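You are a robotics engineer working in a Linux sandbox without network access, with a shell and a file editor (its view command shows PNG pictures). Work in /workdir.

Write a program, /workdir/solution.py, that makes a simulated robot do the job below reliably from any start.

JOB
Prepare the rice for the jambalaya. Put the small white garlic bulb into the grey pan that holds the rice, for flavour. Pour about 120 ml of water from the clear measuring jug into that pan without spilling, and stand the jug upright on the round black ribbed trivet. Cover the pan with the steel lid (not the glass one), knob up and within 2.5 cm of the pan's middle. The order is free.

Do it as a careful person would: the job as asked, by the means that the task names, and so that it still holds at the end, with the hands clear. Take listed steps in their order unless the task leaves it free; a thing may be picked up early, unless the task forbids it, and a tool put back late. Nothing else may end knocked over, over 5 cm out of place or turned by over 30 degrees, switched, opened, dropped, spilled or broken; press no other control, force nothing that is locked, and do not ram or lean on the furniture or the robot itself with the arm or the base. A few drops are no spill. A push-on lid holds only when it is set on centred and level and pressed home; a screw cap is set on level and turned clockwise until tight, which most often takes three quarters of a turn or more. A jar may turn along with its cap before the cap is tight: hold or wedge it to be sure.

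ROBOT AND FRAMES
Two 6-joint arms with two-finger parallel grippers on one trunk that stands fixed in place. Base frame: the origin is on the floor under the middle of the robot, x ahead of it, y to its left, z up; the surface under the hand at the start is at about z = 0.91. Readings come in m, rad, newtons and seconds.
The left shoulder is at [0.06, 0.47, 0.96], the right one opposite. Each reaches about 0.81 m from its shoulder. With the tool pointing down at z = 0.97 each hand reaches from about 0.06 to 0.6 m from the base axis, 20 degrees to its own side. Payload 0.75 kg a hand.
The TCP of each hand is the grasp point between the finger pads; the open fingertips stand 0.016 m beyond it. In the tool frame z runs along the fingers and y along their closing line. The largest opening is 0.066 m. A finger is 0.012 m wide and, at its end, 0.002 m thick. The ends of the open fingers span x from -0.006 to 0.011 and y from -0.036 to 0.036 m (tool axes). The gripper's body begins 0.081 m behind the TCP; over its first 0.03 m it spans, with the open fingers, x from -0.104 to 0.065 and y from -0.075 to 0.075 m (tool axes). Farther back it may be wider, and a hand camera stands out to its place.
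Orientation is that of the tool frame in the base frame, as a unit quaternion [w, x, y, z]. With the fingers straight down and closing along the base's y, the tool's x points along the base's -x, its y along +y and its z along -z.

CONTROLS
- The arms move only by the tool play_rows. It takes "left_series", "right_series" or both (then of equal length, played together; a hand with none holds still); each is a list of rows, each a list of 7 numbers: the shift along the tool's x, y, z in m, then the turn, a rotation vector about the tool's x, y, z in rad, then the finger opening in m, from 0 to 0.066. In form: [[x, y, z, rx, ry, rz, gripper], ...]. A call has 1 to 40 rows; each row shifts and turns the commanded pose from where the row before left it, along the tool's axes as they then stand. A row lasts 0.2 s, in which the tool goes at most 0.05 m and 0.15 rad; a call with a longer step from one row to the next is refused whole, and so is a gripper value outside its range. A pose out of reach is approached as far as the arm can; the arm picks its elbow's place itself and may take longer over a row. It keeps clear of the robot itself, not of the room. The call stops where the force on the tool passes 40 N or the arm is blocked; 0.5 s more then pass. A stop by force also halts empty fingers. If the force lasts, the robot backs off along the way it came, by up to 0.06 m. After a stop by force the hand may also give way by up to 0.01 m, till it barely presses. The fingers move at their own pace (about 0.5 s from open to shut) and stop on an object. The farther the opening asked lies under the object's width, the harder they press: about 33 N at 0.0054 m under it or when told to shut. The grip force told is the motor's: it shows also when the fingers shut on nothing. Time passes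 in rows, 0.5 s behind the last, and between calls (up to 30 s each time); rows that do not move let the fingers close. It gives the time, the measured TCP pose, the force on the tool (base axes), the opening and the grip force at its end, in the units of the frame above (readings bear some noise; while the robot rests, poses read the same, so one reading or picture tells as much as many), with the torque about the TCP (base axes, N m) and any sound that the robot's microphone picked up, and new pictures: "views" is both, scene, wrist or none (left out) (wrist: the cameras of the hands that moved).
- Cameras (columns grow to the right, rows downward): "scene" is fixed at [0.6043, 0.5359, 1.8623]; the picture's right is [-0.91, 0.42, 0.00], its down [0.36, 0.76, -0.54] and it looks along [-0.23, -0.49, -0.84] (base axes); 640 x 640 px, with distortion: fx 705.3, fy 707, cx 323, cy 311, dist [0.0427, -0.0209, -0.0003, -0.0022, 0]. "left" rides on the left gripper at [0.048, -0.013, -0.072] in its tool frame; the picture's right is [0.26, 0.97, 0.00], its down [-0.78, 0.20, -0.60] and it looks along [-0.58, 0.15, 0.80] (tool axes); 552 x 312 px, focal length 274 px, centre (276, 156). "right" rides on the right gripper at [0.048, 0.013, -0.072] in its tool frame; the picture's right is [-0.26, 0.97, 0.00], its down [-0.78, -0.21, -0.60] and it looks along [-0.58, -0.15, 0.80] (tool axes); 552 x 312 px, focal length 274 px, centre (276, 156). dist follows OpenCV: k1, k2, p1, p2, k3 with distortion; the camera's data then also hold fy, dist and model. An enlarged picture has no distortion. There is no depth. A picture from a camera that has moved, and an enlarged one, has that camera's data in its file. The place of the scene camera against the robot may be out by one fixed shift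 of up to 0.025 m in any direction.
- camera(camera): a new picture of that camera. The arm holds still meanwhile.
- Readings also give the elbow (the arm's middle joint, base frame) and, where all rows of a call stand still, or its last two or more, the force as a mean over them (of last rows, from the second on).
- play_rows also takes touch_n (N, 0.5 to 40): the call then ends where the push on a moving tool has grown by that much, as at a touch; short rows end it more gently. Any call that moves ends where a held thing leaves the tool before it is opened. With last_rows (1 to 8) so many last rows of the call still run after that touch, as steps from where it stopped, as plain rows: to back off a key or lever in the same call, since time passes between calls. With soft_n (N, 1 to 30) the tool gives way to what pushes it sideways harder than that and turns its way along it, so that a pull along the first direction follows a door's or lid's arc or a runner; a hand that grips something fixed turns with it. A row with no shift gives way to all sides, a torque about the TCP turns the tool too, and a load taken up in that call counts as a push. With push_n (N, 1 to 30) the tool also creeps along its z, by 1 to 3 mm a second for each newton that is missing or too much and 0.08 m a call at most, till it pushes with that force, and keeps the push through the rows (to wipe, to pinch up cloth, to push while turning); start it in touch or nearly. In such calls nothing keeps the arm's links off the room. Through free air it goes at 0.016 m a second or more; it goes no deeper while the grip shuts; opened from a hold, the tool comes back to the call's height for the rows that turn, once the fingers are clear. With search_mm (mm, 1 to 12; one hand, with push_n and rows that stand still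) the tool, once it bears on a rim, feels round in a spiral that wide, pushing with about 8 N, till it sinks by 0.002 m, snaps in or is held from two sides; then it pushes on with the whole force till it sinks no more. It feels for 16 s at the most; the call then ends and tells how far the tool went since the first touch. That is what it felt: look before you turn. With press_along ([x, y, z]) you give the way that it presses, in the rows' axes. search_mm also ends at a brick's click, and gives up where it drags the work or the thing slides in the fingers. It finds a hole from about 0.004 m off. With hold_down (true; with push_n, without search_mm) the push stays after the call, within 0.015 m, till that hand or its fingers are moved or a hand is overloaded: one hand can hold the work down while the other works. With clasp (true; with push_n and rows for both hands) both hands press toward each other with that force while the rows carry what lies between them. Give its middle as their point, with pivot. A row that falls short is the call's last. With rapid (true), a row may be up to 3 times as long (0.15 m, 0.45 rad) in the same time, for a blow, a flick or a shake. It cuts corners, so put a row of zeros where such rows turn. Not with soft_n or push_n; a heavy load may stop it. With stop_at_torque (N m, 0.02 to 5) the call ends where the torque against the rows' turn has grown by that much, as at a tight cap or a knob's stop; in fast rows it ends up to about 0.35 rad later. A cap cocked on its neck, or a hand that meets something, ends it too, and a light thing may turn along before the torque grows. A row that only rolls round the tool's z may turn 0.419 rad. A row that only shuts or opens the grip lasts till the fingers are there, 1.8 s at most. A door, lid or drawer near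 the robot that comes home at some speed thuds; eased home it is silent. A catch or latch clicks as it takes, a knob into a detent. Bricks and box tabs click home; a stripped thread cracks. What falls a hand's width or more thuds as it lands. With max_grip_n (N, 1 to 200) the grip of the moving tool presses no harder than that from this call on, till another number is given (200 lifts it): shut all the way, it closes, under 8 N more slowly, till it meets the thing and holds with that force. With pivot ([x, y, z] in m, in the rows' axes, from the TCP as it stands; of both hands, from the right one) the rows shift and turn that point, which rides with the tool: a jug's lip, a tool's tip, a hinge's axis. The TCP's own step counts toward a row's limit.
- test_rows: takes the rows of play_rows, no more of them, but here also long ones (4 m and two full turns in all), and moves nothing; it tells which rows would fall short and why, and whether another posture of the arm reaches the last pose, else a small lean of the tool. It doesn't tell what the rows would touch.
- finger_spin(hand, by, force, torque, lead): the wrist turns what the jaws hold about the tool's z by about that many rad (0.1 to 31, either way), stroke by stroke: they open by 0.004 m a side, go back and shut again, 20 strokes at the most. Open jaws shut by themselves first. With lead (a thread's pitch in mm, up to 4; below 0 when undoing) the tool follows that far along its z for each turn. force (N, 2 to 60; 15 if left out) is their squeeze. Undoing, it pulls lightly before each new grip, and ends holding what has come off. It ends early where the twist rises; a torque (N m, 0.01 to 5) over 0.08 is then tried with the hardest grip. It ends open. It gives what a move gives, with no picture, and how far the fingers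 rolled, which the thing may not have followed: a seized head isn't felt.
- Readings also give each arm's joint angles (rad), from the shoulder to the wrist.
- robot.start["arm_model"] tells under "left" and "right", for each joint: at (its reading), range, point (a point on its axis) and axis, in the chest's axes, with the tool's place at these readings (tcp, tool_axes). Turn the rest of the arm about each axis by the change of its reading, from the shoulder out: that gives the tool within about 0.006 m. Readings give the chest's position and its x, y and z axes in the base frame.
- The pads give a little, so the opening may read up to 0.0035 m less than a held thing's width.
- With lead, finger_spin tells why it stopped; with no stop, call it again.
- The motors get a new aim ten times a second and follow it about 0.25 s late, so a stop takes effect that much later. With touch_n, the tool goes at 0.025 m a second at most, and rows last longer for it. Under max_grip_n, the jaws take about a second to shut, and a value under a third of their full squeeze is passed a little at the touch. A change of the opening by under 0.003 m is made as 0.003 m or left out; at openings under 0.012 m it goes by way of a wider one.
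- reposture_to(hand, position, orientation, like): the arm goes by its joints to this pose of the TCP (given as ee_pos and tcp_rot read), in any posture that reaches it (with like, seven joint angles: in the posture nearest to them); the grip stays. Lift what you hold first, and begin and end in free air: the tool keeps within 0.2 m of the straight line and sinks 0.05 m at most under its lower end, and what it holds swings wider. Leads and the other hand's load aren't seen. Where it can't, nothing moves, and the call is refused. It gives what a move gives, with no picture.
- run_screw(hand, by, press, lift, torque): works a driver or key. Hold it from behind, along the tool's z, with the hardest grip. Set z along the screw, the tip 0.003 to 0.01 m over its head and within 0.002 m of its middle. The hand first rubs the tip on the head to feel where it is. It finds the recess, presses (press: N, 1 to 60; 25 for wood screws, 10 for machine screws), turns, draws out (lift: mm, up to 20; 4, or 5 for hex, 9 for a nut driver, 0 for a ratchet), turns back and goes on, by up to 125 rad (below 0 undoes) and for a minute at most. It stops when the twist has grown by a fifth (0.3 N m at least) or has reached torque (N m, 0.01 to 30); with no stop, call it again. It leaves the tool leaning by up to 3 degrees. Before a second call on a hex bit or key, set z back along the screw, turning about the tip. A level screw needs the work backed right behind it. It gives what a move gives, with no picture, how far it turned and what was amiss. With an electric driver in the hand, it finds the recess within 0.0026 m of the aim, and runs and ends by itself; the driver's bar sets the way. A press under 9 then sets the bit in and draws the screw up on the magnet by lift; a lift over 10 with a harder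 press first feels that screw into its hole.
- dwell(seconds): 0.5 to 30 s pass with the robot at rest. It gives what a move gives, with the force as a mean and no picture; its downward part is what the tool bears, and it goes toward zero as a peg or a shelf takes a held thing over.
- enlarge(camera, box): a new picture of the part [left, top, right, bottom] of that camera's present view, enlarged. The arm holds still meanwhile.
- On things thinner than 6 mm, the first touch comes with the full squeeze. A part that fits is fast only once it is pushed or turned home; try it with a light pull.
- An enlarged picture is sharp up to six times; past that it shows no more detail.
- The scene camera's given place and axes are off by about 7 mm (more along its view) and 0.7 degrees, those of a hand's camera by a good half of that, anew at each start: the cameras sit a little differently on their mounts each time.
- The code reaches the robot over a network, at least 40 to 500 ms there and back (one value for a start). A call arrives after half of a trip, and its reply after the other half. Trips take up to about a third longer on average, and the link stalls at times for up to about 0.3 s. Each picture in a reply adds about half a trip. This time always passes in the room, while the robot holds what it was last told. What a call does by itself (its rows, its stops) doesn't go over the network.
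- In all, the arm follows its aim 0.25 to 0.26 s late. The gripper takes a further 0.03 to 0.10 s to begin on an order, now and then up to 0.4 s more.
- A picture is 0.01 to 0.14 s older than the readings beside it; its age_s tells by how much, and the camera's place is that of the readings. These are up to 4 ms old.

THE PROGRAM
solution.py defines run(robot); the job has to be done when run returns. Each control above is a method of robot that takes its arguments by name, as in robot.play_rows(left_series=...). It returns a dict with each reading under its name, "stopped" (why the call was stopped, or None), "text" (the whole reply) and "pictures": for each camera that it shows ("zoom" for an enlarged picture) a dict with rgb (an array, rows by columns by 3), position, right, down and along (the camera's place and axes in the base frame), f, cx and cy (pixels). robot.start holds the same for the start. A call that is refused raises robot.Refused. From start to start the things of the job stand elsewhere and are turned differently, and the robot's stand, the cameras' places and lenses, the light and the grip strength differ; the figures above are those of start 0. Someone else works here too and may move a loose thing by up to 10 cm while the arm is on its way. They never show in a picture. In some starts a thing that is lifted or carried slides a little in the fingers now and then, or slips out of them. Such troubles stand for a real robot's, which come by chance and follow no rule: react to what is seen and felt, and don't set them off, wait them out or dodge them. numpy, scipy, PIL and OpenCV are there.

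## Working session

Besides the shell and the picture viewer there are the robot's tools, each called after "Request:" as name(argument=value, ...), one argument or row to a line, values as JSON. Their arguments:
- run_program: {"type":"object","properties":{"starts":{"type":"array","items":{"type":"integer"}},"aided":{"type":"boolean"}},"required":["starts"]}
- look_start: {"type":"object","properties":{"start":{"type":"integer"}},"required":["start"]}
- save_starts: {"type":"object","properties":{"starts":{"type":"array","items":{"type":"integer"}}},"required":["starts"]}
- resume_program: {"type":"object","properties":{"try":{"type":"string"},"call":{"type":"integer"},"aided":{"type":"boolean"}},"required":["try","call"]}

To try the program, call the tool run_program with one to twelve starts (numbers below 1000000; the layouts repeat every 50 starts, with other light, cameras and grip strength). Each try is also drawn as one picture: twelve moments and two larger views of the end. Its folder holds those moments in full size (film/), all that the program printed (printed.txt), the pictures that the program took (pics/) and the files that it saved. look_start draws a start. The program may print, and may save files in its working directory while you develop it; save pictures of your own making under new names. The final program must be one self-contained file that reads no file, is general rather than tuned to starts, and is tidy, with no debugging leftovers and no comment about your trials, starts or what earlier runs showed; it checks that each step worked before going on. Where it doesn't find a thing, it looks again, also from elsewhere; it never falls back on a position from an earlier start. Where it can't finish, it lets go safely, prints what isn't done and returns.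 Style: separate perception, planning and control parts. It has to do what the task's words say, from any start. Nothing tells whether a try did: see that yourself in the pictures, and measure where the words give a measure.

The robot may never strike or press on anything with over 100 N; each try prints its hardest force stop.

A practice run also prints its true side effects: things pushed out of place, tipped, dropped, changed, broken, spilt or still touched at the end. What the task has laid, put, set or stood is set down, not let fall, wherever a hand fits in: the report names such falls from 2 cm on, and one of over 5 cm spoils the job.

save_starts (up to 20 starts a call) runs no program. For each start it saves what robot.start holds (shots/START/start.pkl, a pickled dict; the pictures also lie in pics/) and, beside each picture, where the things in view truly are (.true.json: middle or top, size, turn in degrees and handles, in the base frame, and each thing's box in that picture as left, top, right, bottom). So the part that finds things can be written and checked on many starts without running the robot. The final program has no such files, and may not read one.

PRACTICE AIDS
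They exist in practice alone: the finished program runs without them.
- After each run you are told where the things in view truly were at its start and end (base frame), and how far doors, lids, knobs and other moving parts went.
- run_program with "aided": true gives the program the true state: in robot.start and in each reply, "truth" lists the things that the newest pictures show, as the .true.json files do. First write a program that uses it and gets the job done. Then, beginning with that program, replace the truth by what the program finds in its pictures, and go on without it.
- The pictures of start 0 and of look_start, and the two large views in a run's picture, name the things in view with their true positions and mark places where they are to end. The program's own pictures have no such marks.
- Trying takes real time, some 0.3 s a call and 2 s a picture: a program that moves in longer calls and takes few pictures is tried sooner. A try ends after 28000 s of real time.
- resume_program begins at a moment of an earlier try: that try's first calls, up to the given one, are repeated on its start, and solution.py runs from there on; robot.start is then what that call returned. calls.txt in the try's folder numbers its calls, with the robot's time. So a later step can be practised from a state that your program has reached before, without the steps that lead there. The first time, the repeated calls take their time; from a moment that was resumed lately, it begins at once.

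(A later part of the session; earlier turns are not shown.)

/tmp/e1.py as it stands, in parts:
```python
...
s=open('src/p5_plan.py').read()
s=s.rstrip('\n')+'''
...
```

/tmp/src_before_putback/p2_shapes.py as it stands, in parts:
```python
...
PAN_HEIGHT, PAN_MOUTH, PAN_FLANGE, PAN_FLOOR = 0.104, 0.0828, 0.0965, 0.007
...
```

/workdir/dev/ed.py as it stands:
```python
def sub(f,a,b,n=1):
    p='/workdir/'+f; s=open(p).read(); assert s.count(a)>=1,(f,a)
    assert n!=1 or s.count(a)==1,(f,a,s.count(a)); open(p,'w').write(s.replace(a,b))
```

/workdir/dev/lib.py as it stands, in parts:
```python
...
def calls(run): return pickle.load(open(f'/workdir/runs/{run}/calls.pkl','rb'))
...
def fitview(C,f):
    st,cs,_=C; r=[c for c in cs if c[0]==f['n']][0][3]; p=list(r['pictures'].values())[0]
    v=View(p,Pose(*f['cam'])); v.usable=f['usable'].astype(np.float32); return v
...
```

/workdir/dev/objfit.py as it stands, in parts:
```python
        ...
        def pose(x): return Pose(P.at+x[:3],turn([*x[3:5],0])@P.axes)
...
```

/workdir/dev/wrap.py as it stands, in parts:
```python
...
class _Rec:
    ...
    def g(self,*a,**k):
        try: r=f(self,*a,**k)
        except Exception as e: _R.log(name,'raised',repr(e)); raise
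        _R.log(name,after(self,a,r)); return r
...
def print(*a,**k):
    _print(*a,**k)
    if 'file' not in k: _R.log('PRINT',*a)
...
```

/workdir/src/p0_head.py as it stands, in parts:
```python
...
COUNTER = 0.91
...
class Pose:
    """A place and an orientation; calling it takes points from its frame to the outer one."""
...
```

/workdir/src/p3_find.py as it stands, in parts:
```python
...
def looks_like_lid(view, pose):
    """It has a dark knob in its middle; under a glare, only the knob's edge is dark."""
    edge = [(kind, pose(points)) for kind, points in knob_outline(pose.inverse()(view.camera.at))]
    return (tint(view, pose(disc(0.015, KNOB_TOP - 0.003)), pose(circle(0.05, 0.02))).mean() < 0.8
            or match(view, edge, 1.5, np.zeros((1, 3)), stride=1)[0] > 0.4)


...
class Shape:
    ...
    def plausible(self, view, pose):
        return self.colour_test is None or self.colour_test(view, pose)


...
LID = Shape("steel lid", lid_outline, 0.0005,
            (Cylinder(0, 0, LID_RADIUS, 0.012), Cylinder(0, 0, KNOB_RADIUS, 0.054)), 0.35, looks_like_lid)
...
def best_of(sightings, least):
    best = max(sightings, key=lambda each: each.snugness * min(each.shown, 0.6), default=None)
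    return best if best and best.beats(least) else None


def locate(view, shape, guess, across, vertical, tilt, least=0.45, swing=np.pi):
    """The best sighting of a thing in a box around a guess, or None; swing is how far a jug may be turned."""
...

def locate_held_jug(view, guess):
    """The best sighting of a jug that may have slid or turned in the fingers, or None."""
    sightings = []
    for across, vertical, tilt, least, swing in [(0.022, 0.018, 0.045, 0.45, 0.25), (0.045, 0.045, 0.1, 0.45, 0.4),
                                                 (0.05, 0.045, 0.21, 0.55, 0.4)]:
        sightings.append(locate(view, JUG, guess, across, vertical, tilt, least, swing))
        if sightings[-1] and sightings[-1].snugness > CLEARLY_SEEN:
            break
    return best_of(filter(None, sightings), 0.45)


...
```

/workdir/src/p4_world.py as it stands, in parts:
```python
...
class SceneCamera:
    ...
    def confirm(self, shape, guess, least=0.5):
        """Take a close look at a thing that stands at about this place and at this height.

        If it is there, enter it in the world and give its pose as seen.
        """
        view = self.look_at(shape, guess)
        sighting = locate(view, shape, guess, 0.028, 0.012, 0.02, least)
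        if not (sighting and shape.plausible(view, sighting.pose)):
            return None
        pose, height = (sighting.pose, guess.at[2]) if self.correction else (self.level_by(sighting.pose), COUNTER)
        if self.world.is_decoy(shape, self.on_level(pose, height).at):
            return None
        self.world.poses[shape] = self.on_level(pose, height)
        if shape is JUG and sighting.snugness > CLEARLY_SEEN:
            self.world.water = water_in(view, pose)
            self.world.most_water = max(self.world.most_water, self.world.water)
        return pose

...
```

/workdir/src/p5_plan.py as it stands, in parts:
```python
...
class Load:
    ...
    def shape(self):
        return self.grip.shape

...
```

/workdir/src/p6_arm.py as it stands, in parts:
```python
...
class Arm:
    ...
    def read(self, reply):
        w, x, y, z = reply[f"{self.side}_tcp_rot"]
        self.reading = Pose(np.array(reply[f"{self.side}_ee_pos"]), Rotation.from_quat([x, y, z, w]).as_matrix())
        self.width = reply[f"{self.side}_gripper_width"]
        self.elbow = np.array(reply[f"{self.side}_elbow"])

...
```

View /workdir/pics/a.png

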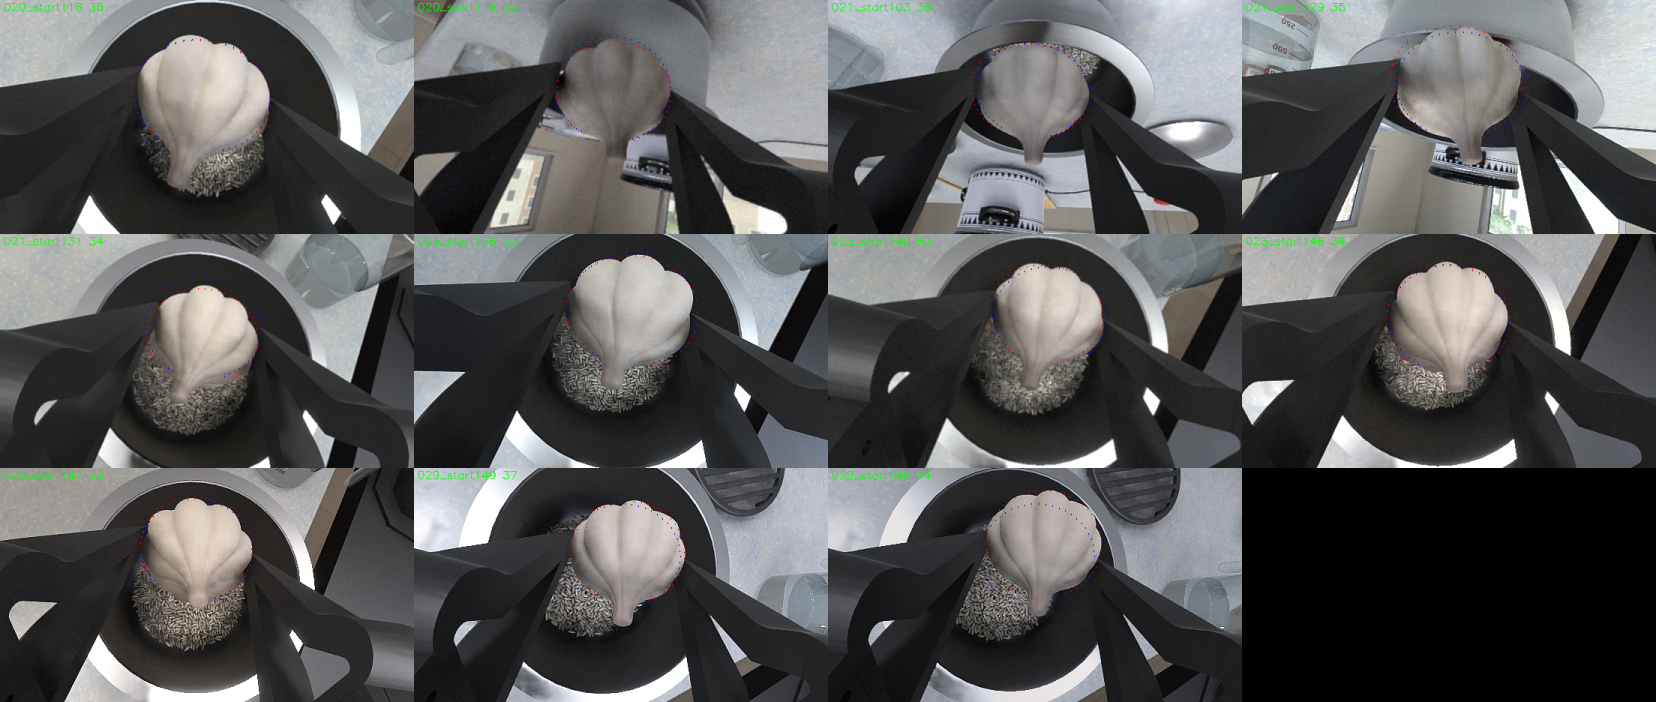

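```bash
cd /workdir && python3 - <<'EOF'
import sys; sys.path.insert(0,'dev')
from ed import sub
sub('src/p4_world.py','''        sighting = locate(view, shape, guess, 0.028, 0.012, 0.02, least)
        if not (sighting and shape.plausible(view, sighting.pose)):''','''        if shape is LID and guess.at[2] > COUNTER + PAN_HEIGHT / 2:
            sighting = locate_lid_on_pan(view, guess, least)
        else:
            sighting = locate(view, shape, guess, 0.028, 0.012, 0.02, least)
        if not (sighting and shape.plausible(view, sighting.pose)):''')
sub('src/p3_find.py','''def locate_held_jug(view, guess):''','''def locate_lid_on_pan(view, guess, least):
    """The best sighting of a lid that may lie askew on the pan's rim, or None."""
    return best_of(filter(None, (locate(view, LID, guess, 0.04, 0.018, tilt, least) for tilt in (0.02, 0.1))), least)


def locate_held_jug(view, guess):''')
EOF
cat > dev/lidconf.py <<'EOF'
exec(open('/workdir/dev/lib.py').read())
import re,os
from multiprocessing import Pool
def one(run):
    C=calls(run); out=[]
    for f in C[2]:
        if f['who']=='confirm' and f['shape']=='LID' and f['guess'][0][2]>COUNTER+0.05:
            v=fitview(C,f); g=Pose(*f['guess']); t0=time.time()
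            a=locate(v,LID,g,0.028,0.012,0.02,0.4); b=locate_lid_on_pan(v,g,0.4); t=time.time()-t0
            d=lambda s: s and f"{np.round((s.pose.at-g.at)*1000).astype(int)} t{np.degrees(s.pose.tilt):.1f} sn{s.snugness:.2f}"
            out.append(f"{run} {f['n']} old {d(a)} new {d(b)} plaus {b and looks_like_lid(v,b.pose)} true t{f['truth'] and f['truth']['tilt']} z{f['truth'] and f['truth']['centre'][2]} {t:.1f}s")
    return out
runs=[os.path.basename(d) for d in sorted(glob.glob('/workdir/runs/0*_start*')) if any(os.path.basename(d).startswith(a) for a in sys.argv[1:])]
with Pool(4) as p:
    for o in p.imap(one,runs):
        for l in o: print(l)
EOF
nproc; OMP_NUM_THREADS=1 python3 dev/lidconf.py 021 023 024 025 026 027 028 029
```

```text
2
021_start103 185 old [ 1  2 12] t3.0 sn0.83 new [ 1  2 12] t3.0 sn0.83 plaus True true t3 z1.04 2.3s
021_start120 160 old [-1  0  8] t2.2 sn0.78 new [-1  0  8] t2.3 sn0.78 plaus True true t2 z1.039 3.0s
021_start122 189 old [ 1 -2  3] t0.2 sn0.84 new [ 1 -2  3] t0.2 sn0.84 plaus True true t0 z1.035 2.8s
021_start123 167 old [ 2 -3  4] t0.0 sn0.70 new [ 3 -2  5] t0.0 sn0.70 plaus True true t0 z1.035 2.9s
021_start124 141 old [ 2 -1  4] t0.2 sn0.80 new [ 2 -1  4] t0.2 sn0.80 plaus True true t0 z1.035 2.8s
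021_start125 147 old [ 2 -4  4] t0.1 sn0.79 new [ 2 -4  5] t0.1 sn0.79 plaus True true t0 z1.035 3.0s
021_start128 142 old [2 2 6] t3.0 sn0.81 new [2 2 6] t3.0 sn0.81 plaus True true t2 z1.039 3.3s
021_start129 154 old [ 1 -3  6] t2.2 sn0.75 new [ 1 -4  6] t2.2 sn0.76 plaus True true t2 z1.038 1.8s
021_start131 175 old [ 4 -2  9] t3.1 sn0.82 new [ 4 -3  8] t3.1 sn0.82 plaus True true t3 z1.04 2.7s
021_start132 146 old [2 1 9] t2.7 sn0.77 new [2 1 9] t2.7 sn0.77 plaus True true t2 z1.039 3.1s
021_start133 160 old [ 1 -2  3] t0.2 sn0.77 new [1 0 1] t0.2 sn0.80 plaus True true t0 z1.035 2.6s
021_start134 172 old [ 4 -5  7] t2.8 sn0.80 new [ 4 -5  7] t2.8 sn0.81 plaus True true t2 z1.039 2.7s
023_start135 144 old [ 0 -2  2] t0.5 sn0.77 new [ 0 -2  2] t0.5 sn0.77 plaus True true t0 z1.035 2.1s
023_start136 167 old [0 2 6] t2.0 sn0.83 new [0 2 6] t2.0 sn0.83 plaus True true t2 z1.039 2.5s
023_start137 139 old [-1  2 11] t2.3 sn0.75 new [-1  2 11] t2.4 sn0.76 plaus True true t2 z1.039 2.6s
023_start138 143 old [ 2 -4 12] t3.1 sn0.81 new [ 2 -4 12] t3.1 sn0.82 plaus True true t3 z1.039 2.5s
023_start139 141 old [ 1 -1  3] t0.2 sn0.83 new [ 1 -1  3] t0.2 sn0.83 plaus True true t0 z1.035 2.5s
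023_start140 170 old [ 3 -1  6] t2.0 sn0.78 new [ 3 -1  6] t2.1 sn0.78 plaus True true t2 z1.039 2.6s
023_start141 144 old [-3  1  6] t2.0 sn0.83 new [-3  1  6] t2.0 sn0.83 plaus True true t2 z1.039 2.7s
023_start142 155 old [3 2 5] t0.1 sn0.70 new [4 2 5] t0.2 sn0.70 plaus True true t0 z1.035 2.0s
023_start143 140 old [0 1 2] t0.4 sn0.80 new [0 0 3] t0.4 sn0.81 plaus True true t0 z1.035 2.8s
023_start145 145 old [ 3  2 11] t3.1 sn0.82 new [ 3  2 11] t3.1 sn0.82 plaus True true t3 z1.04 2.7s
023_start145 146 old [  3 -13  11] t3.1 sn0.82 new [  3 -13  11] t3.1 sn0.82 plaus True true t3 z1.04 2.6s
023_start145 150 old [  4 -13  11] t3.1 sn0.82 new [  4 -13  11] t3.1 sn0.82 plaus True true t3 z1.04 2.5s
023_start145 153 old [  4 -13  11] t3.1 sn0.82 new [  3 -13  11] t3.1 sn0.82 plaus True true t3 z1.04 2.7s
023_start145 156 old [  4 -13  11] t3.1 sn0.82 new [  4 -13  11] t3.1 sn0.83 plaus True true t3 z1.04 2.6s
023_start146 146 old [2 1 3] t0.2 sn0.73 new [2 1 4] t0.2 sn0.73 plaus True true t0 z1.035 2.7s
023_start147 144 old [ 2 -2  4] t0.1 sn0.76 new [ 2 -2  4] t0.1 sn0.76 plaus True true t0 z1.035 2.5s
024_start112 65 old [ 0 -3  1] t0.1 sn0.81 new [ 0 -3  1] t0.1 sn0.80 plaus True true t0 z1.035 2.5s
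024_start126 55 old [ 1 -1  1] t0.1 sn0.81 new [ 1 -1  1] t0.1 sn0.81 plaus True true t0 z1.035 2.6s
024_start127 57 old [ 2  0 -1] t1.8 sn0.58 new [ 3 -1  0] t0.2 sn0.81 plaus True true t0 z1.035 2.5s
024_start131 62 old [-5  8  1] t0.3 sn0.76 new [-5  8  1] t0.3 sn0.76 plaus True true t0 z1.035 2.3s
024_start134 63 old [-1  9  6] t1.8 sn0.44 new [-1  6  0] t0.4 sn0.67 plaus True true t0 z1.035 2.5s
024_start137 53 old [-2  4  9] t2.6 sn0.72 new [-3  4  8] t2.6 sn0.72 plaus True true t2 z1.039 2.5s
024_start138 51 old [2 1 5] t0.4 sn0.81 new [2 1 5] t0.4 sn0.81 plaus True true t0 z1.035 2.4s
024_start145 55 old [ 2 -6  3] t0.4 sn0.84 new [ 2 -6  3] t0.4 sn0.84 plaus True true t0 z1.035 2.6s
025_start131 76 old [-19  44   1] t1.2 sn0.81 new [-19  44   1] t1.2 sn0.81 plaus True true t2 z1.041 2.4s
025_start134 50 old [ 5 -5  0] t0.4 sn0.80 new [ 5 -5  0] t0.4 sn0.80 plaus True true t0 z1.041 2.5s
025_start134 51 old [-1  5  6] t0.4 sn0.80 new [-1  5  5] t0.4 sn0.80 plaus True true t0 z1.041 2.3s
025_start134 91 old [-4  9  7] t1.6 sn0.42 new [-2  5  0] t0.4 sn0.67 plaus True true t0 z1.035 2.0s
025_start137 41 old [-2  0  4] t0.5 sn0.81 new [-2  0  4] t0.5 sn0.81 plaus True true t1 z1.041 2.4s
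025_start137 42 old [ 6  6 10] t0.5 sn0.81 new [ 6  6 10] t0.5 sn0.81 plaus True true t1 z1.041 2.3s
025_start137 80 old [11 15 11] t1.9 sn0.49 new [6 9 4] t0.8 sn0.78 plaus True true t0 z1.035 1.8s
025_start145 44 old [3 0 4] t1.3 sn0.83 new [3 0 4] t1.3 sn0.83 plaus True true t1 z1.041 2.7s
025_start145 45 old [  3 -10   8] t1.3 sn0.83 new [  3 -10   8] t1.3 sn0.83 plaus True true t1 z1.041 2.6s
025_start145 82 old [ 4 -7  3] t0.4 sn0.83 new [ 4 -8  3] t0.3 sn0.83 plaus True true t0 z1.035 2.6s
026_start112 54 old [ 1 -1  1] t0.1 sn0.82 new [ 1 -1  1] t0.1 sn0.82 plaus True true t0 z1.041 2.1s
026_start112 55 old [ 0 -4  7] t0.1 sn0.83 new [ 0 -4  7] t0.2 sn0.83 plaus True true t0 z1.041 2.1s
026_start117 54 old [ 2 -1  0] t1.9 sn0.86 new [ 2 -1  0] t1.9 sn0.86 plaus True true t2 z1.041 2.1s
026_start117 55 old [2 1 3] t1.9 sn0.86 new [2 1 3] t1.9 sn0.86 plaus True true t2 z1.041 3.0s
026_start117 91 old [ 0 -4  2] t2.1 sn0.71 new [ 0 -4  3] t2.1 sn0.71 plaus True true t2 z1.039 2.9s
026_start127 58 old [0 0 0] t0.2 sn0.81 new [0 0 0] t0.2 sn0.81 plaus True true t0 z1.035 1.4s
028_start112 81 old [ 1 -2  1] t0.1 sn0.81 new [ 1 -2  1] t0.1 sn0.81 plaus True true t0 z1.035 2.0s
028_start117 53 old [ 1 -1  0] t2.0 sn0.86 new [ 1 -1  0] t2.1 sn0.86 plaus True true t2 z1.041 2.9s
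028_start117 54 old [1 1 2] t1.9 sn0.86 new [2 1 3] t2.1 sn0.86 plaus True true t2 z1.041 2.8s
028_start117 92 old [2 3 2] t0.2 sn0.71 new [24 14 39] t0.2 sn0.74 plaus True true t0 z1.035 1.3s
028_start127 62 old [-2 -2  0] t0.2 sn0.81 new [-2 -2  0] t0.2 sn0.81 plaus True true t0 z1.035 2.5s
028_start131 105 old [-3  0  4] t2.2 sn0.77 new [-3  0  4] t2.2 sn0.77 plaus True true t2 z1.038 2.4s
029_start148 299 old [3 0 4] t1.1 sn0.78 new [3 0 4] t1.1 sn0.78 plaus True true t0 z1.035 0.9s
029_start149 248 old [-1  6  5] t2.0 sn0.78 new [-1  6  5] t2.0 sn0.78 plaus True true t2 z1.039 2.3s
029_start150 389 old [ 1 10  7] t0.7 sn0.78 new [ 1 10  7] t0.7 sn0.78 plaus True true t0 z1.035 1.2s
029_start151 302 old None new [-11  10   9] t6.2 sn0.84 plaus True true t6 z1.041 1.4s
029_start151 303 old None new [-11  10   9] t6.2 sn0.84 plaus True true t6 z1.041 0.9s
029_start151 304 old None new [-11  10   9] t6.2 sn0.84 plaus True true t6 z1.041 1.4s
```

```bash
cd /workdir && cat src/p1_engine.py src/p2_shapes.py; ./build.sh; awk 'length>120' solution.py; python3 -m pyflakes solution.py 2>&1 | head
```

```text
# ======================================================================================
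# Perception: pictures and outline fitting
# ======================================================================================

GROUP = 4  # neighbouring outline points that are judged together
CLEARLY_SEEN = 0.55  # a fit that is this snug is good enough to read the jug's scale by
SURELY_GARLIC = 0.58  # other light patches look so much like the garlic that it takes this much support


class View:
    """One picture, with the camera that took it."""

    def __init__(self, picture, camera=None):
        self.rgb = picture["rgb"].astype(np.float32)
        self.height, self.width = self.rgb.shape[:2]
        self.camera = camera or self.reported_camera(picture)
        self.focal = np.array([picture["f"], picture.get("fy", picture["f"])])
        self.centre = np.array([picture["cx"], picture["cy"]]) - 0.5
        self.distortion = picture.get("dist")
        self.usable = np.zeros((self.height, self.width), np.float32)
        self.usable[3:-3, 3:-3] = 1
        grey = self.rgb.mean(axis=2)
        red, green, blue = np.moveaxis(self.rgb, 2, 0)
        self.layers = {"light": np.log(grey + 25),
                       "teal": (0.75 * green + 0.25 * blue - red) / (grey + 40),
                       "warm": (red - blue) / (grey + 40)}
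        self.slopes = {}

    @staticmethod
    def reported_camera(picture):
        axes = np.column_stack([picture["right"], picture["down"], picture["along"]])
        return Pose(np.array(picture["position"], float), Rotation.from_matrix(axes).as_matrix())

    def project(self, points):
        local = (points - self.camera.at) @ self.camera.axes
        flat = local[..., :2] / np.maximum(local[..., 2:], 1e-3)
        if self.distortion is not None:
            k1, k2, p1, p2, k3 = self.distortion
            x, y = np.moveaxis(np.clip(flat, -1.2, 1.2), -1, 0)
            r2 = x * x + y * y
            gain = r2 * (k1 + r2 * (k2 + r2 * k3))
            flat = flat + np.stack([x * gain + 2 * p1 * x * y + p2 * (r2 + 2 * x * x),
                                    y * gain + 2 * p2 * x * y + p1 * (r2 + 2 * y * y)], axis=-1)
        return flat * self.focal + self.centre

    def place_of(self, pixel, height):
        """Where the ray through a pixel passes a height."""
        ray = self.camera.axes @ [*((pixel - self.centre) / self.focal), 1.0]
        return self.camera.at + ray * (height - self.camera.at[2]) / min(ray[2], -1e-3)

    def pixels_per_metre(self, point):
        return self.focal[0] / max((point - self.camera.at) @ self.camera.axes[:, 2], 0.02)

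    @staticmethod
    def sample(image, pixels):
        rows = pixels.reshape(-1, pixels.shape[-2], 2).astype(np.float32)
        parts = [cv2.remap(image, rows[i:i + 30000], None, cv2.INTER_LINEAR) for i in range(0, len(rows), 30000)]
        return np.concatenate(parts).reshape(pixels.shape[:-1] + image.shape[2:])

    def shows(self, pixels):
        return self.sample(self.usable, pixels) > 0.99

    def frames(self, points, margin):
        """Which points lie in the picture or within a margin around it."""
        pixels, size = self.project(points), np.array([self.width, self.height])
        return (np.abs(pixels - size / 2) < size / 2 + margin).all(axis=-1)

    def hide(self, points):
        """Ignore the part of the picture that a convex body covers."""
        ahead = points[(points - self.camera.at) @ self.camera.axes[:, 2] > 0.01]
        if len(ahead) > 2:
            hull = cv2.convexHull(np.clip(self.project(ahead), -5000, 5000).round().astype(np.int32))
            cv2.fillConvexPoly(self.usable, hull, 0)
            cv2.polylines(self.usable, [hull], True, 0, 7)

    def slope(self, layer, blur, pixels, normals):
        """First and second derivative of a layer across an outline, in units of the blur."""
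        if (layer, blur) not in self.slopes:
            smooth = cv2.GaussianBlur(self.layers[layer], (0, 0), blur)
            dy, dx = np.gradient(smooth)
            xx = cv2.Sobel(smooth, -1, 2, 0, ksize=1)
            yy = cv2.Sobel(smooth, -1, 0, 2, ksize=1)
            self.slopes[layer, blur] = (np.dstack([dx, dy]) * (2.5 * blur),
                                        np.dstack([xx, np.gradient(dx, axis=0), yy]) * (2.5 * blur ** 2))
        first, second = (self.sample(image, pixels) for image in self.slopes[layer, blur])
        nx, ny = normals[..., 0], normals[..., 1]
        return (first[..., 0] * nx + first[..., 1] * ny,
                second[..., 0] * nx * nx + 2 * second[..., 1] * nx * ny + second[..., 2] * ny * ny)

    def contrast(self, kind, blur, pixels, normals, pool=lambda values: values):
        """How well the picture shows an edge of this kind; 1 is just distinct."""
        step, bend = map(pool, self.slope("light", blur, pixels, normals))
        if kind == "dark inside":
            return np.maximum(step, 0) / 0.2
        if kind == "finger":
            return np.maximum(step, -0.7 * step) / 0.11
        if kind == "step":
            return np.abs(step) / 0.06
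        if kind == "glint":
            return np.maximum(-bend, 0) / 0.03
        if kind == "glass":
            return np.hypot(step, bend) / 0.03
        if kind == "water":
            fading = -pool(self.slope("teal", blur, pixels, normals)[0])
            return np.maximum(fading / 0.02 + np.minimum(np.abs(step), 0.15) / 0.15, 0)
        fading = -pool(self.slope("warm", blur, pixels, normals)[0])
        return np.maximum(fading / 0.03 + np.minimum(np.abs(step), 0.3) / 0.2, 0)


def clarity(contrast):
    return contrast ** 2 / (1 + contrast ** 2)


def outward(pixels):
    """Normals of a pictured curve; they point out of a circle that runs anticlockwise seen from above."""
    tangent = np.gradient(pixels, axis=-2)
    tangent /= np.linalg.norm(tangent, axis=-1, keepdims=True) + 1e-9
    return np.stack([-tangent[..., 1], tangent[..., 0]], axis=-1)


def match(view, curves, blur, shifts, rotations=np.eye(3), stride=GROUP):
    """Mean clarity of an outline, given as (kind, points) pairs, in each of many places."""
    total, shown, count = 0, 0, 0
    for kind, points in curves:
        pixels = view.project(points[::stride] @ np.swapaxes(rotations, -1, -2) + shifts[:, None])
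        visible = view.shows(pixels)
        total = total + (clarity(view.contrast(kind, blur, pixels, outward(pixels))) * visible).sum(axis=1)
        shown = shown + visible.sum(axis=1)
        count += pixels.shape[1]
    return total / np.maximum(shown, 0.6 * count)


def peaks(places, scores, apart, count):
    """The best places that lie apart from each other."""
    scores, found = scores.copy(), []
    for _ in range(min(count, len(scores))):
        best = np.argmax(scores)
        if scores[best] > 0:
            found.append(places[best])
        scores[np.linalg.norm(places - places[best], axis=1) < apart] = 0
    return found


def nearest_edges(view, kind, pixels, normals, reach, blur):
    """For each group of outline points: how far across it the best edge lies, and its clarity."""
    across = np.arange(-np.ceil(2 * reach + 1), np.ceil(2 * reach + 1) + 0.1, 0.5 * blur)
    probes = pixels[:, None] + normals[:, None] * across[:, None]

    def pool(values):
        return values.reshape(-1, GROUP, len(across)).mean(axis=1)

    contrast = view.contrast(kind, blur, probes, normals[:, None], pool)
    visible = pool(view.shows(probes)) == 1
    left, middle, right = contrast[:, :-2], contrast[:, 1:-1], contrast[:, 2:]
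    summit = (middle > left) & (middle >= right) & visible[:, 1:-1]
    merit = summit * middle / (2 + middle) * np.exp(-0.5 * (across[1:-1] / reach) ** 2)
    chosen = np.arange(len(merit)), merit.argmax(axis=1)
    left, middle, right = left[chosen], middle[chosen], right[chosen]
    fine = np.clip(0.5 * (right - left) / np.maximum(2 * middle - left - right, 1e-9), -0.5, 0.5)
    in_sight = visible[:, len(across) // 2]
    return across[1:-1][chosen[1]] + fine * 0.5 * blur, clarity(middle) * summit[chosen] * in_sight, in_sight


@dataclass
class Sighting:
    pose: Pose
    support: float  # the share of the visible outline that lies on clear edges
    shown: float  # the share of the outline that is in the picture
    snugness: float  # like the support, but counting only edges that lie right on the outline

    @property
    def merit(self):
        return self.support * min(1.0, self.shown / 0.6)

    def beats(self, least):
        """Whether the support is enough; the less is shown, the more it takes."""
        return self.shown > 0.15 and self.support > least + 0.3 * max(0.6 - self.shown, 0)


def fit_outline(view, curves, pose, spread, reach, slack=1.0, pivot=None):
    """Shift and turn a rigid outline, given in its own frame, until it lies on edges of the picture.

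    spread tells how far it is expected from pose (three shifts, three turns), reach how many
    pixels off it may begin, and slack how many it may stay off for want of a perfect model.
    """
    points = np.concatenate([curve for _, curve in curves])
    ends = np.cumsum([len(curve) for _, curve in curves])[:-1]
    pivot = pose(points.mean(axis=0)) if pivot is None else pivot
    spread, offset = np.asarray(spread, float), np.zeros(6)

    def placed(offset):
        return pose.turned(turn(offset[3:] * spread[3:]), pivot).shifted(offset[:3] * spread[:3])

    for width in [*np.geomspace(max(reach, 1.5 * slack), 1.5 * slack, 6), 1.5 * slack]:
        pixels = view.project(placed(offset)(points))
        parts = np.split(pixels, ends)
        normals = [outward(part) for part in parts]
        edges = [nearest_edges(view, kind, part, normal, width, 2.0 if width > 4 else 1.0)
                 for (kind, _), part, normal in zip(curves, parts, normals)]
        gaps, weights, seen = (np.concatenate(part) for part in zip(*edges))
        moves = np.stack([view.project(placed(offset + 0.01 * axis)(points)) - pixels for axis in np.eye(6)])
        jacobian = (moves * np.concatenate(normals)).sum(axis=2).reshape(6, -1, GROUP).mean(axis=2).T / 0.01
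        step, noise = np.zeros(6), 0.6 * width
        for _ in range(5):
            trust = weights / (1 + ((gaps - jacobian @ step) / noise) ** 2) ** 2 / noise ** 2
            information = jacobian.T @ (jacobian * trust[:, None]) + np.eye(6)
            step = np.linalg.solve(information, jacobian.T @ (trust * gaps) - offset)
        offset += step
    shares, misfit = weights / max(seen.sum(), 1), np.abs(gaps) / slack
    return Sighting(placed(offset), shares @ (misfit < 1.5), seen.mean(), shares @ np.exp(-misfit ** 2))


# ======================================================================================
# Perception: the things of the job
# ======================================================================================
# Each outline is given in the thing's own frame (origin under its middle, z up) as seen
# from an eye in that frame. The jug's x points from its axis to its handle.

PAN_HEIGHT, PAN_MOUTH, PAN_FLANGE, PAN_FLOOR = 0.104, 0.0828, 0.0965, 0.007
LID_RADIUS, LID_SKIRT, LID_EDGE, LID_DOME = 0.091, 0.006, 0.0088, 0.025
KNOB_RADIUS, KNOB_UNDERSIDE, KNOB_TOP = 0.0186, 0.0452, 0.0525
KNOB_HEAD = [(0.009, 0.041), (0.018, 0.0445), (0.0186, 0.0464), (0.0186, 0.0519), (0.0168, 0.0537), (0.002, 0.0555)]
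TRIVET_RADIUS, TRIVET_HEIGHT = 0.09, 0.018
GARLIC_RADIUS, GARLIC_WAIST = 0.0268, 0.018
JUG_HEIGHT, JUG_FLOOR = 0.1445, 0.002
JUG_LIP = np.array([-0.071, 0.0, JUG_HEIGHT])
JUG_MARKS = np.array([JUG_FLOOR, 0.0186, 0.0348, 0.0506, 0.0656, 0.0798, 0.0938, 0.1073, 0.1203])
ML_PER_MARK = 125


def circle(radius, height, count=192, middle=np.pi, span=2 * np.pi):
    angles = middle + span * ((np.arange(count) + 0.5) / count - 0.5)
    return np.column_stack([radius * np.cos(angles), radius * np.sin(angles), np.full(count, height)])


def line(a, b, count):
    return np.linspace(np.asarray(a, float), np.asarray(b, float), count)


def flanks(kind, eye, heights, radii):
    """The two side edges of a body of revolution."""
    slope = np.gradient(radii, heights)
    half = np.arccos(np.clip((radii + slope * (eye[2] - heights)) / np.hypot(eye[0], eye[1]), -1, 1))
    edges = []
    for side in (1, -1):
        angles = bearing(eye) + side * half
        edges.append((kind, np.column_stack([radii * np.cos(angles), radii * np.sin(angles), heights])[::side]))
    return edges


def steepness(eye, height):
    return np.arctan2(eye[2] - height, np.hypot(eye[0], eye[1]))


def pan_outline(eye):
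    curves = [("dark inside", circle(PAN_MOUTH, PAN_HEIGHT)), ("step", circle(PAN_FLANGE, PAN_HEIGHT, 128))]
    if steepness(eye, 0.03) < rad(62):
        curves.append(("step", circle(0.084, 0.0303, 48, bearing(eye), 1.8)))
    return curves


def silhouette(points, eye, count):
    """The edge of a small convex body with these points on it, once round from its lowest place."""
    along = unit(points.mean(axis=0) - eye)
    right = unit(np.cross(along, UP + [1e-3, 0, 0]))
    local = (points - eye) @ np.column_stack([right, np.cross(right, along), along])
    flat = 1000 * local[:, :2] / local[:, 2:]
    hull = cv2.convexHull(flat.astype(np.float32), returnPoints=False).ravel()
    hull = np.roll(hull, -(np.arctan2(flat[hull, 0], -flat[hull, 1]) % (2 * np.pi)).argmin())
    lengths = np.linalg.norm(flat[hull] - flat[np.roll(hull, 1)], axis=1).cumsum()
    shares = (np.arange(count) + 0.5) / count * lengths[-1] + lengths[0] / 2
    return np.column_stack([np.interp(shares, lengths, each, period=lengths[-1]) for each in points[hull].T])


def knob_outline(eye):
    """The knob's head, without the part that lies on the stem and on its mirror image; from aside, the stem too."""
    head = silhouette(np.concatenate([circle(radius, height, 48) for radius, height in KNOB_HEAD]), eye, 104)
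    curves = [("dark inside", head if steepness(eye, 0.04) > rad(68) else head[12:-12])]
    if steepness(eye, 0.04) < rad(42):
        heights = np.linspace(0.027, 0.037 if steepness(eye, 0.04) < rad(20) else 0.032, 12)
        curves += flanks("dark inside", eye, heights, 0.0133 - 0.108 * heights)
    return curves


def lid_outline(eye):
    """From low down, the lid's dome hides its far edge."""
    ring, fall = circle(1.0, 0.0), (LID_DOME - LID_EDGE) / LID_RADIUS ** 2
    radii = np.minimum(ring @ eye + np.sqrt((ring @ eye) ** 2 + max(eye[2] - LID_DOME, 0.002) / fall), LID_RADIUS)
    return [("step", ring * radii[:, None] + UP * (LID_DOME - fall * radii[:, None] ** 2))] + knob_outline(eye)


def trivet_outline(eye):
    return [("dark inside", circle(TRIVET_RADIUS, 0.0155, 96, bearing(eye) + np.pi, np.pi)),
            ("dark inside", circle(TRIVET_RADIUS, 0.0114, 96, bearing(eye), np.pi))]


def garlic_outline(eye):
    """The edge of a squat ellipsoid, without the part where the stem sticks out."""
    size = np.array([GARLIC_RADIUS, GARLIC_RADIUS, GARLIC_WAIST + 0.001])
    sight = (eye - UP * GARLIC_WAIST) / size
    inset = 1 / max(np.linalg.norm(sight), 1.5)
    across = unit(np.cross(UP, sight + [1e-6, 0, 0]))
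    axes = np.column_stack([across, np.cross(unit(sight), across), unit(sight)])
    span = 2 * np.pi - (0.9 if steepness(eye, GARLIC_WAIST) < rad(55) else 0)
    ring = circle(np.sqrt(1 - inset ** 2), inset, 96, -np.pi / 2, span)
    return [("warm", ring @ axes.T * size + UP * GARLIC_WAIST)]


def handle_middle(height):
    return np.array([0.0928 + 0.04 * height, 0.0, height])


def jug_rim():
    rim = circle(1.0, JUG_HEIGHT, 224)
    rim[:, :2] *= (0.0592 + 0.0117 * np.exp(-(np.arctan2(rim[:, 1], -rim[:, 0]) / 0.3) ** 2))[:, None]
    return rim


def jug_body(eye):
    heights = np.linspace(0.012, 0.11, 48)
    return flanks("glass", eye, heights, 0.0508 + 0.0673 * heights) + [
        ("glass", circle(0.051, -0.0005, 48, bearing(eye), 2.0))]


def jug_handle(eye):
    across = np.cross(UP, unit((eye - handle_middle(0.08)) * [1, 1, 0]))
    size = np.array([0.0063, 0.0104, 0.0])
    edge = size ** 2 * across / np.linalg.norm(size * across)
    return [("glass", line(handle_middle(0.04), handle_middle(0.115), 40) + side * edge) for side in (1, -1)]


def jug_outline(eye):
    return [("glint", jug_rim())] + jug_body(eye) + jug_handle(eye)


def round_rim(_eye):
    return [("glint", circle(0.0592, JUG_HEIGHT))]


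def jug_without_heading(eye):
    return round_rim(eye) + jug_body(eye)


def water_edge(levels, up):
    """Where water surfaces with this upward direction meet the jug's wall."""
    ring, levels = circle(1.0, 0.0), np.asarray(levels)[..., None]
    dip = -(ring @ up) / up[2]
    radii = (0.0483 + 0.0673 * levels) / (1 - 0.0673 * dip)
    return ring * radii[..., None] + UP * (levels + radii * dip)[..., None]


def water_outline(eye, level, up):
    return [("water", water_edge(level, up)), ("glass", circle(0.0486, 0.0015, 48, bearing(eye), 2.0))]


def volume_at(level):
    return np.interp(level, JUG_MARKS, ML_PER_MARK * np.arange(len(JUG_MARKS)))


def level_of(volume):
    return np.interp(volume, ML_PER_MARK * np.arange(len(JUG_MARKS)), JUG_MARKS)


def finger_corners(opening, side, depth):
    """The four corners of a finger's section at this tool z."""
    back = 0.016 - depth
    inner, outer = side * (opening / 2 + 0.0004 + 0.1 * back), side * (opening / 2 + 0.0024 + 0.42 * back)
    near, far = 0.008 + 0.21 * back, -0.0016 - 0.35 * back
    return np.array([[near, outer, depth], [near, inner, depth], [far, inner, depth], [far, outer, depth]])


def finger_outline(opening):
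    curves = []
    for side in (1, -1):
        tip, root = finger_corners(opening, side, 0.016), finger_corners(opening, side, -0.008)
        for a, b, count in [(root[0], tip[0], 48), (tip[1], tip[2], 16), (tip[2], root[2], 32)]:
            curves.append(("dark inside", line(a, b, count + 4)[2:-2][::side]))
    return curves


def finger_silhouette(eye, opening):
    """The outline of both fingertips, seen from a place in the tool frame."""
    right = unit(np.cross([0.01, 0.0, 1.0], eye))
    picture_axes, curves = np.array([right, np.cross(unit(eye), right)]), []
    for side in (1, -1):
        corners = np.concatenate([finger_corners(opening, side, depth) for depth in (0.016, -0.03)])
        hull = cv2.convexHull((1000 * corners @ picture_axes.T).astype(np.float32), returnPoints=False).ravel()
        for a, b in zip(hull, np.roll(hull, -1)):
            if min(a, b) < 4 and np.linalg.norm(picture_axes @ (corners[a] - corners[b])) > 0.004:
                curves.append(("finger", line(corners[a], corners[b], 16 if max(a, b) < 4 else 40)))
    return curves


def hand_blocks(opening):
    """The convex parts of a hand in the tool frame, fingers last, each as the four corners of two opposite faces."""
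    def bar(section, half_width):
        return np.array([[[x, y, z] for x, z in section] for y in (-half_width, half_width)])

    def box(low, high, front, back, half_width):
        return bar([(low, front), (high, front), (high, back), (low, back)], half_width)

    blocks = [box(-0.022, 0.022, -0.081, -0.113, 0.075), box(0.03, 0.065, -0.075, -0.111, 0.03),
              box(-0.033, 0.033, -0.113, -0.23, 0.033), box(-0.072, -0.033, -0.115, -0.145, 0.015),
              bar([(-0.062, -0.112), (-0.102, -0.094), (-0.113, -0.118), (-0.072, -0.137)], 0.022)]
    for side in (1, -1):
        tip, knuckle = finger_corners(opening, side, 0.016), finger_corners(opening, side, -0.035)
        root = knuckle + [[0, 0, -0.046], [0, 0, -0.046], [-0.004, 0, -0.046], [-0.004, 0, -0.046]]
        blocks += [np.array([tip, knuckle]), np.array([knuckle, root])]
    return blocks
python3.13: No module named pyflakes
```

```bash
cd /workdir && python3 - <<'EOF'
import ast,re,collections
s=open('solution.py').read(); t=ast.parse(s)
names=[n.name for n in ast.walk(t) if isinstance(n,(ast.FunctionDef,ast.ClassDef))]
for n in t.body:
    if isinstance(n,ast.Assign):
        names+=[x.id for g in n.targets for x in ast.walk(g) if isinstance(x,ast.Name)]
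    if isinstance(n,(ast.Import,ast.ImportFrom)): names+=[a.asname or a.name for a in n.names]
print([n for n in set(names) if len(re.findall(r'\b'+n+r'\b',s))<2])
print('truth' in s, re.findall(r'open\(|pickle|import \w+',s))
import builtins
defined=set(names)|set(dir(builtins))|{x.id for x in ast.walk(t) if isinstance(x,ast.Name) and isinstance(x.ctx,ast.Store)}|{a.arg for a in ast.walk(t) if isinstance(a,ast.arg)}|{h.name for h in ast.walk(t) if isinstance(h,ast.ExceptHandler)}
print({x.id for x in ast.walk(t) if isinstance(x,ast.Name)}-defined)
EOF
cp solution.py /workdir/dev/final_v1.py
```

```text
['__call__', 'run', '__matmul__', '__getitem__']
False ['import contextmanager', 'import dataclass', 'import cached_property', 'import product', 'import cv2', 'import numpy', 'import Rotation']
set()
```

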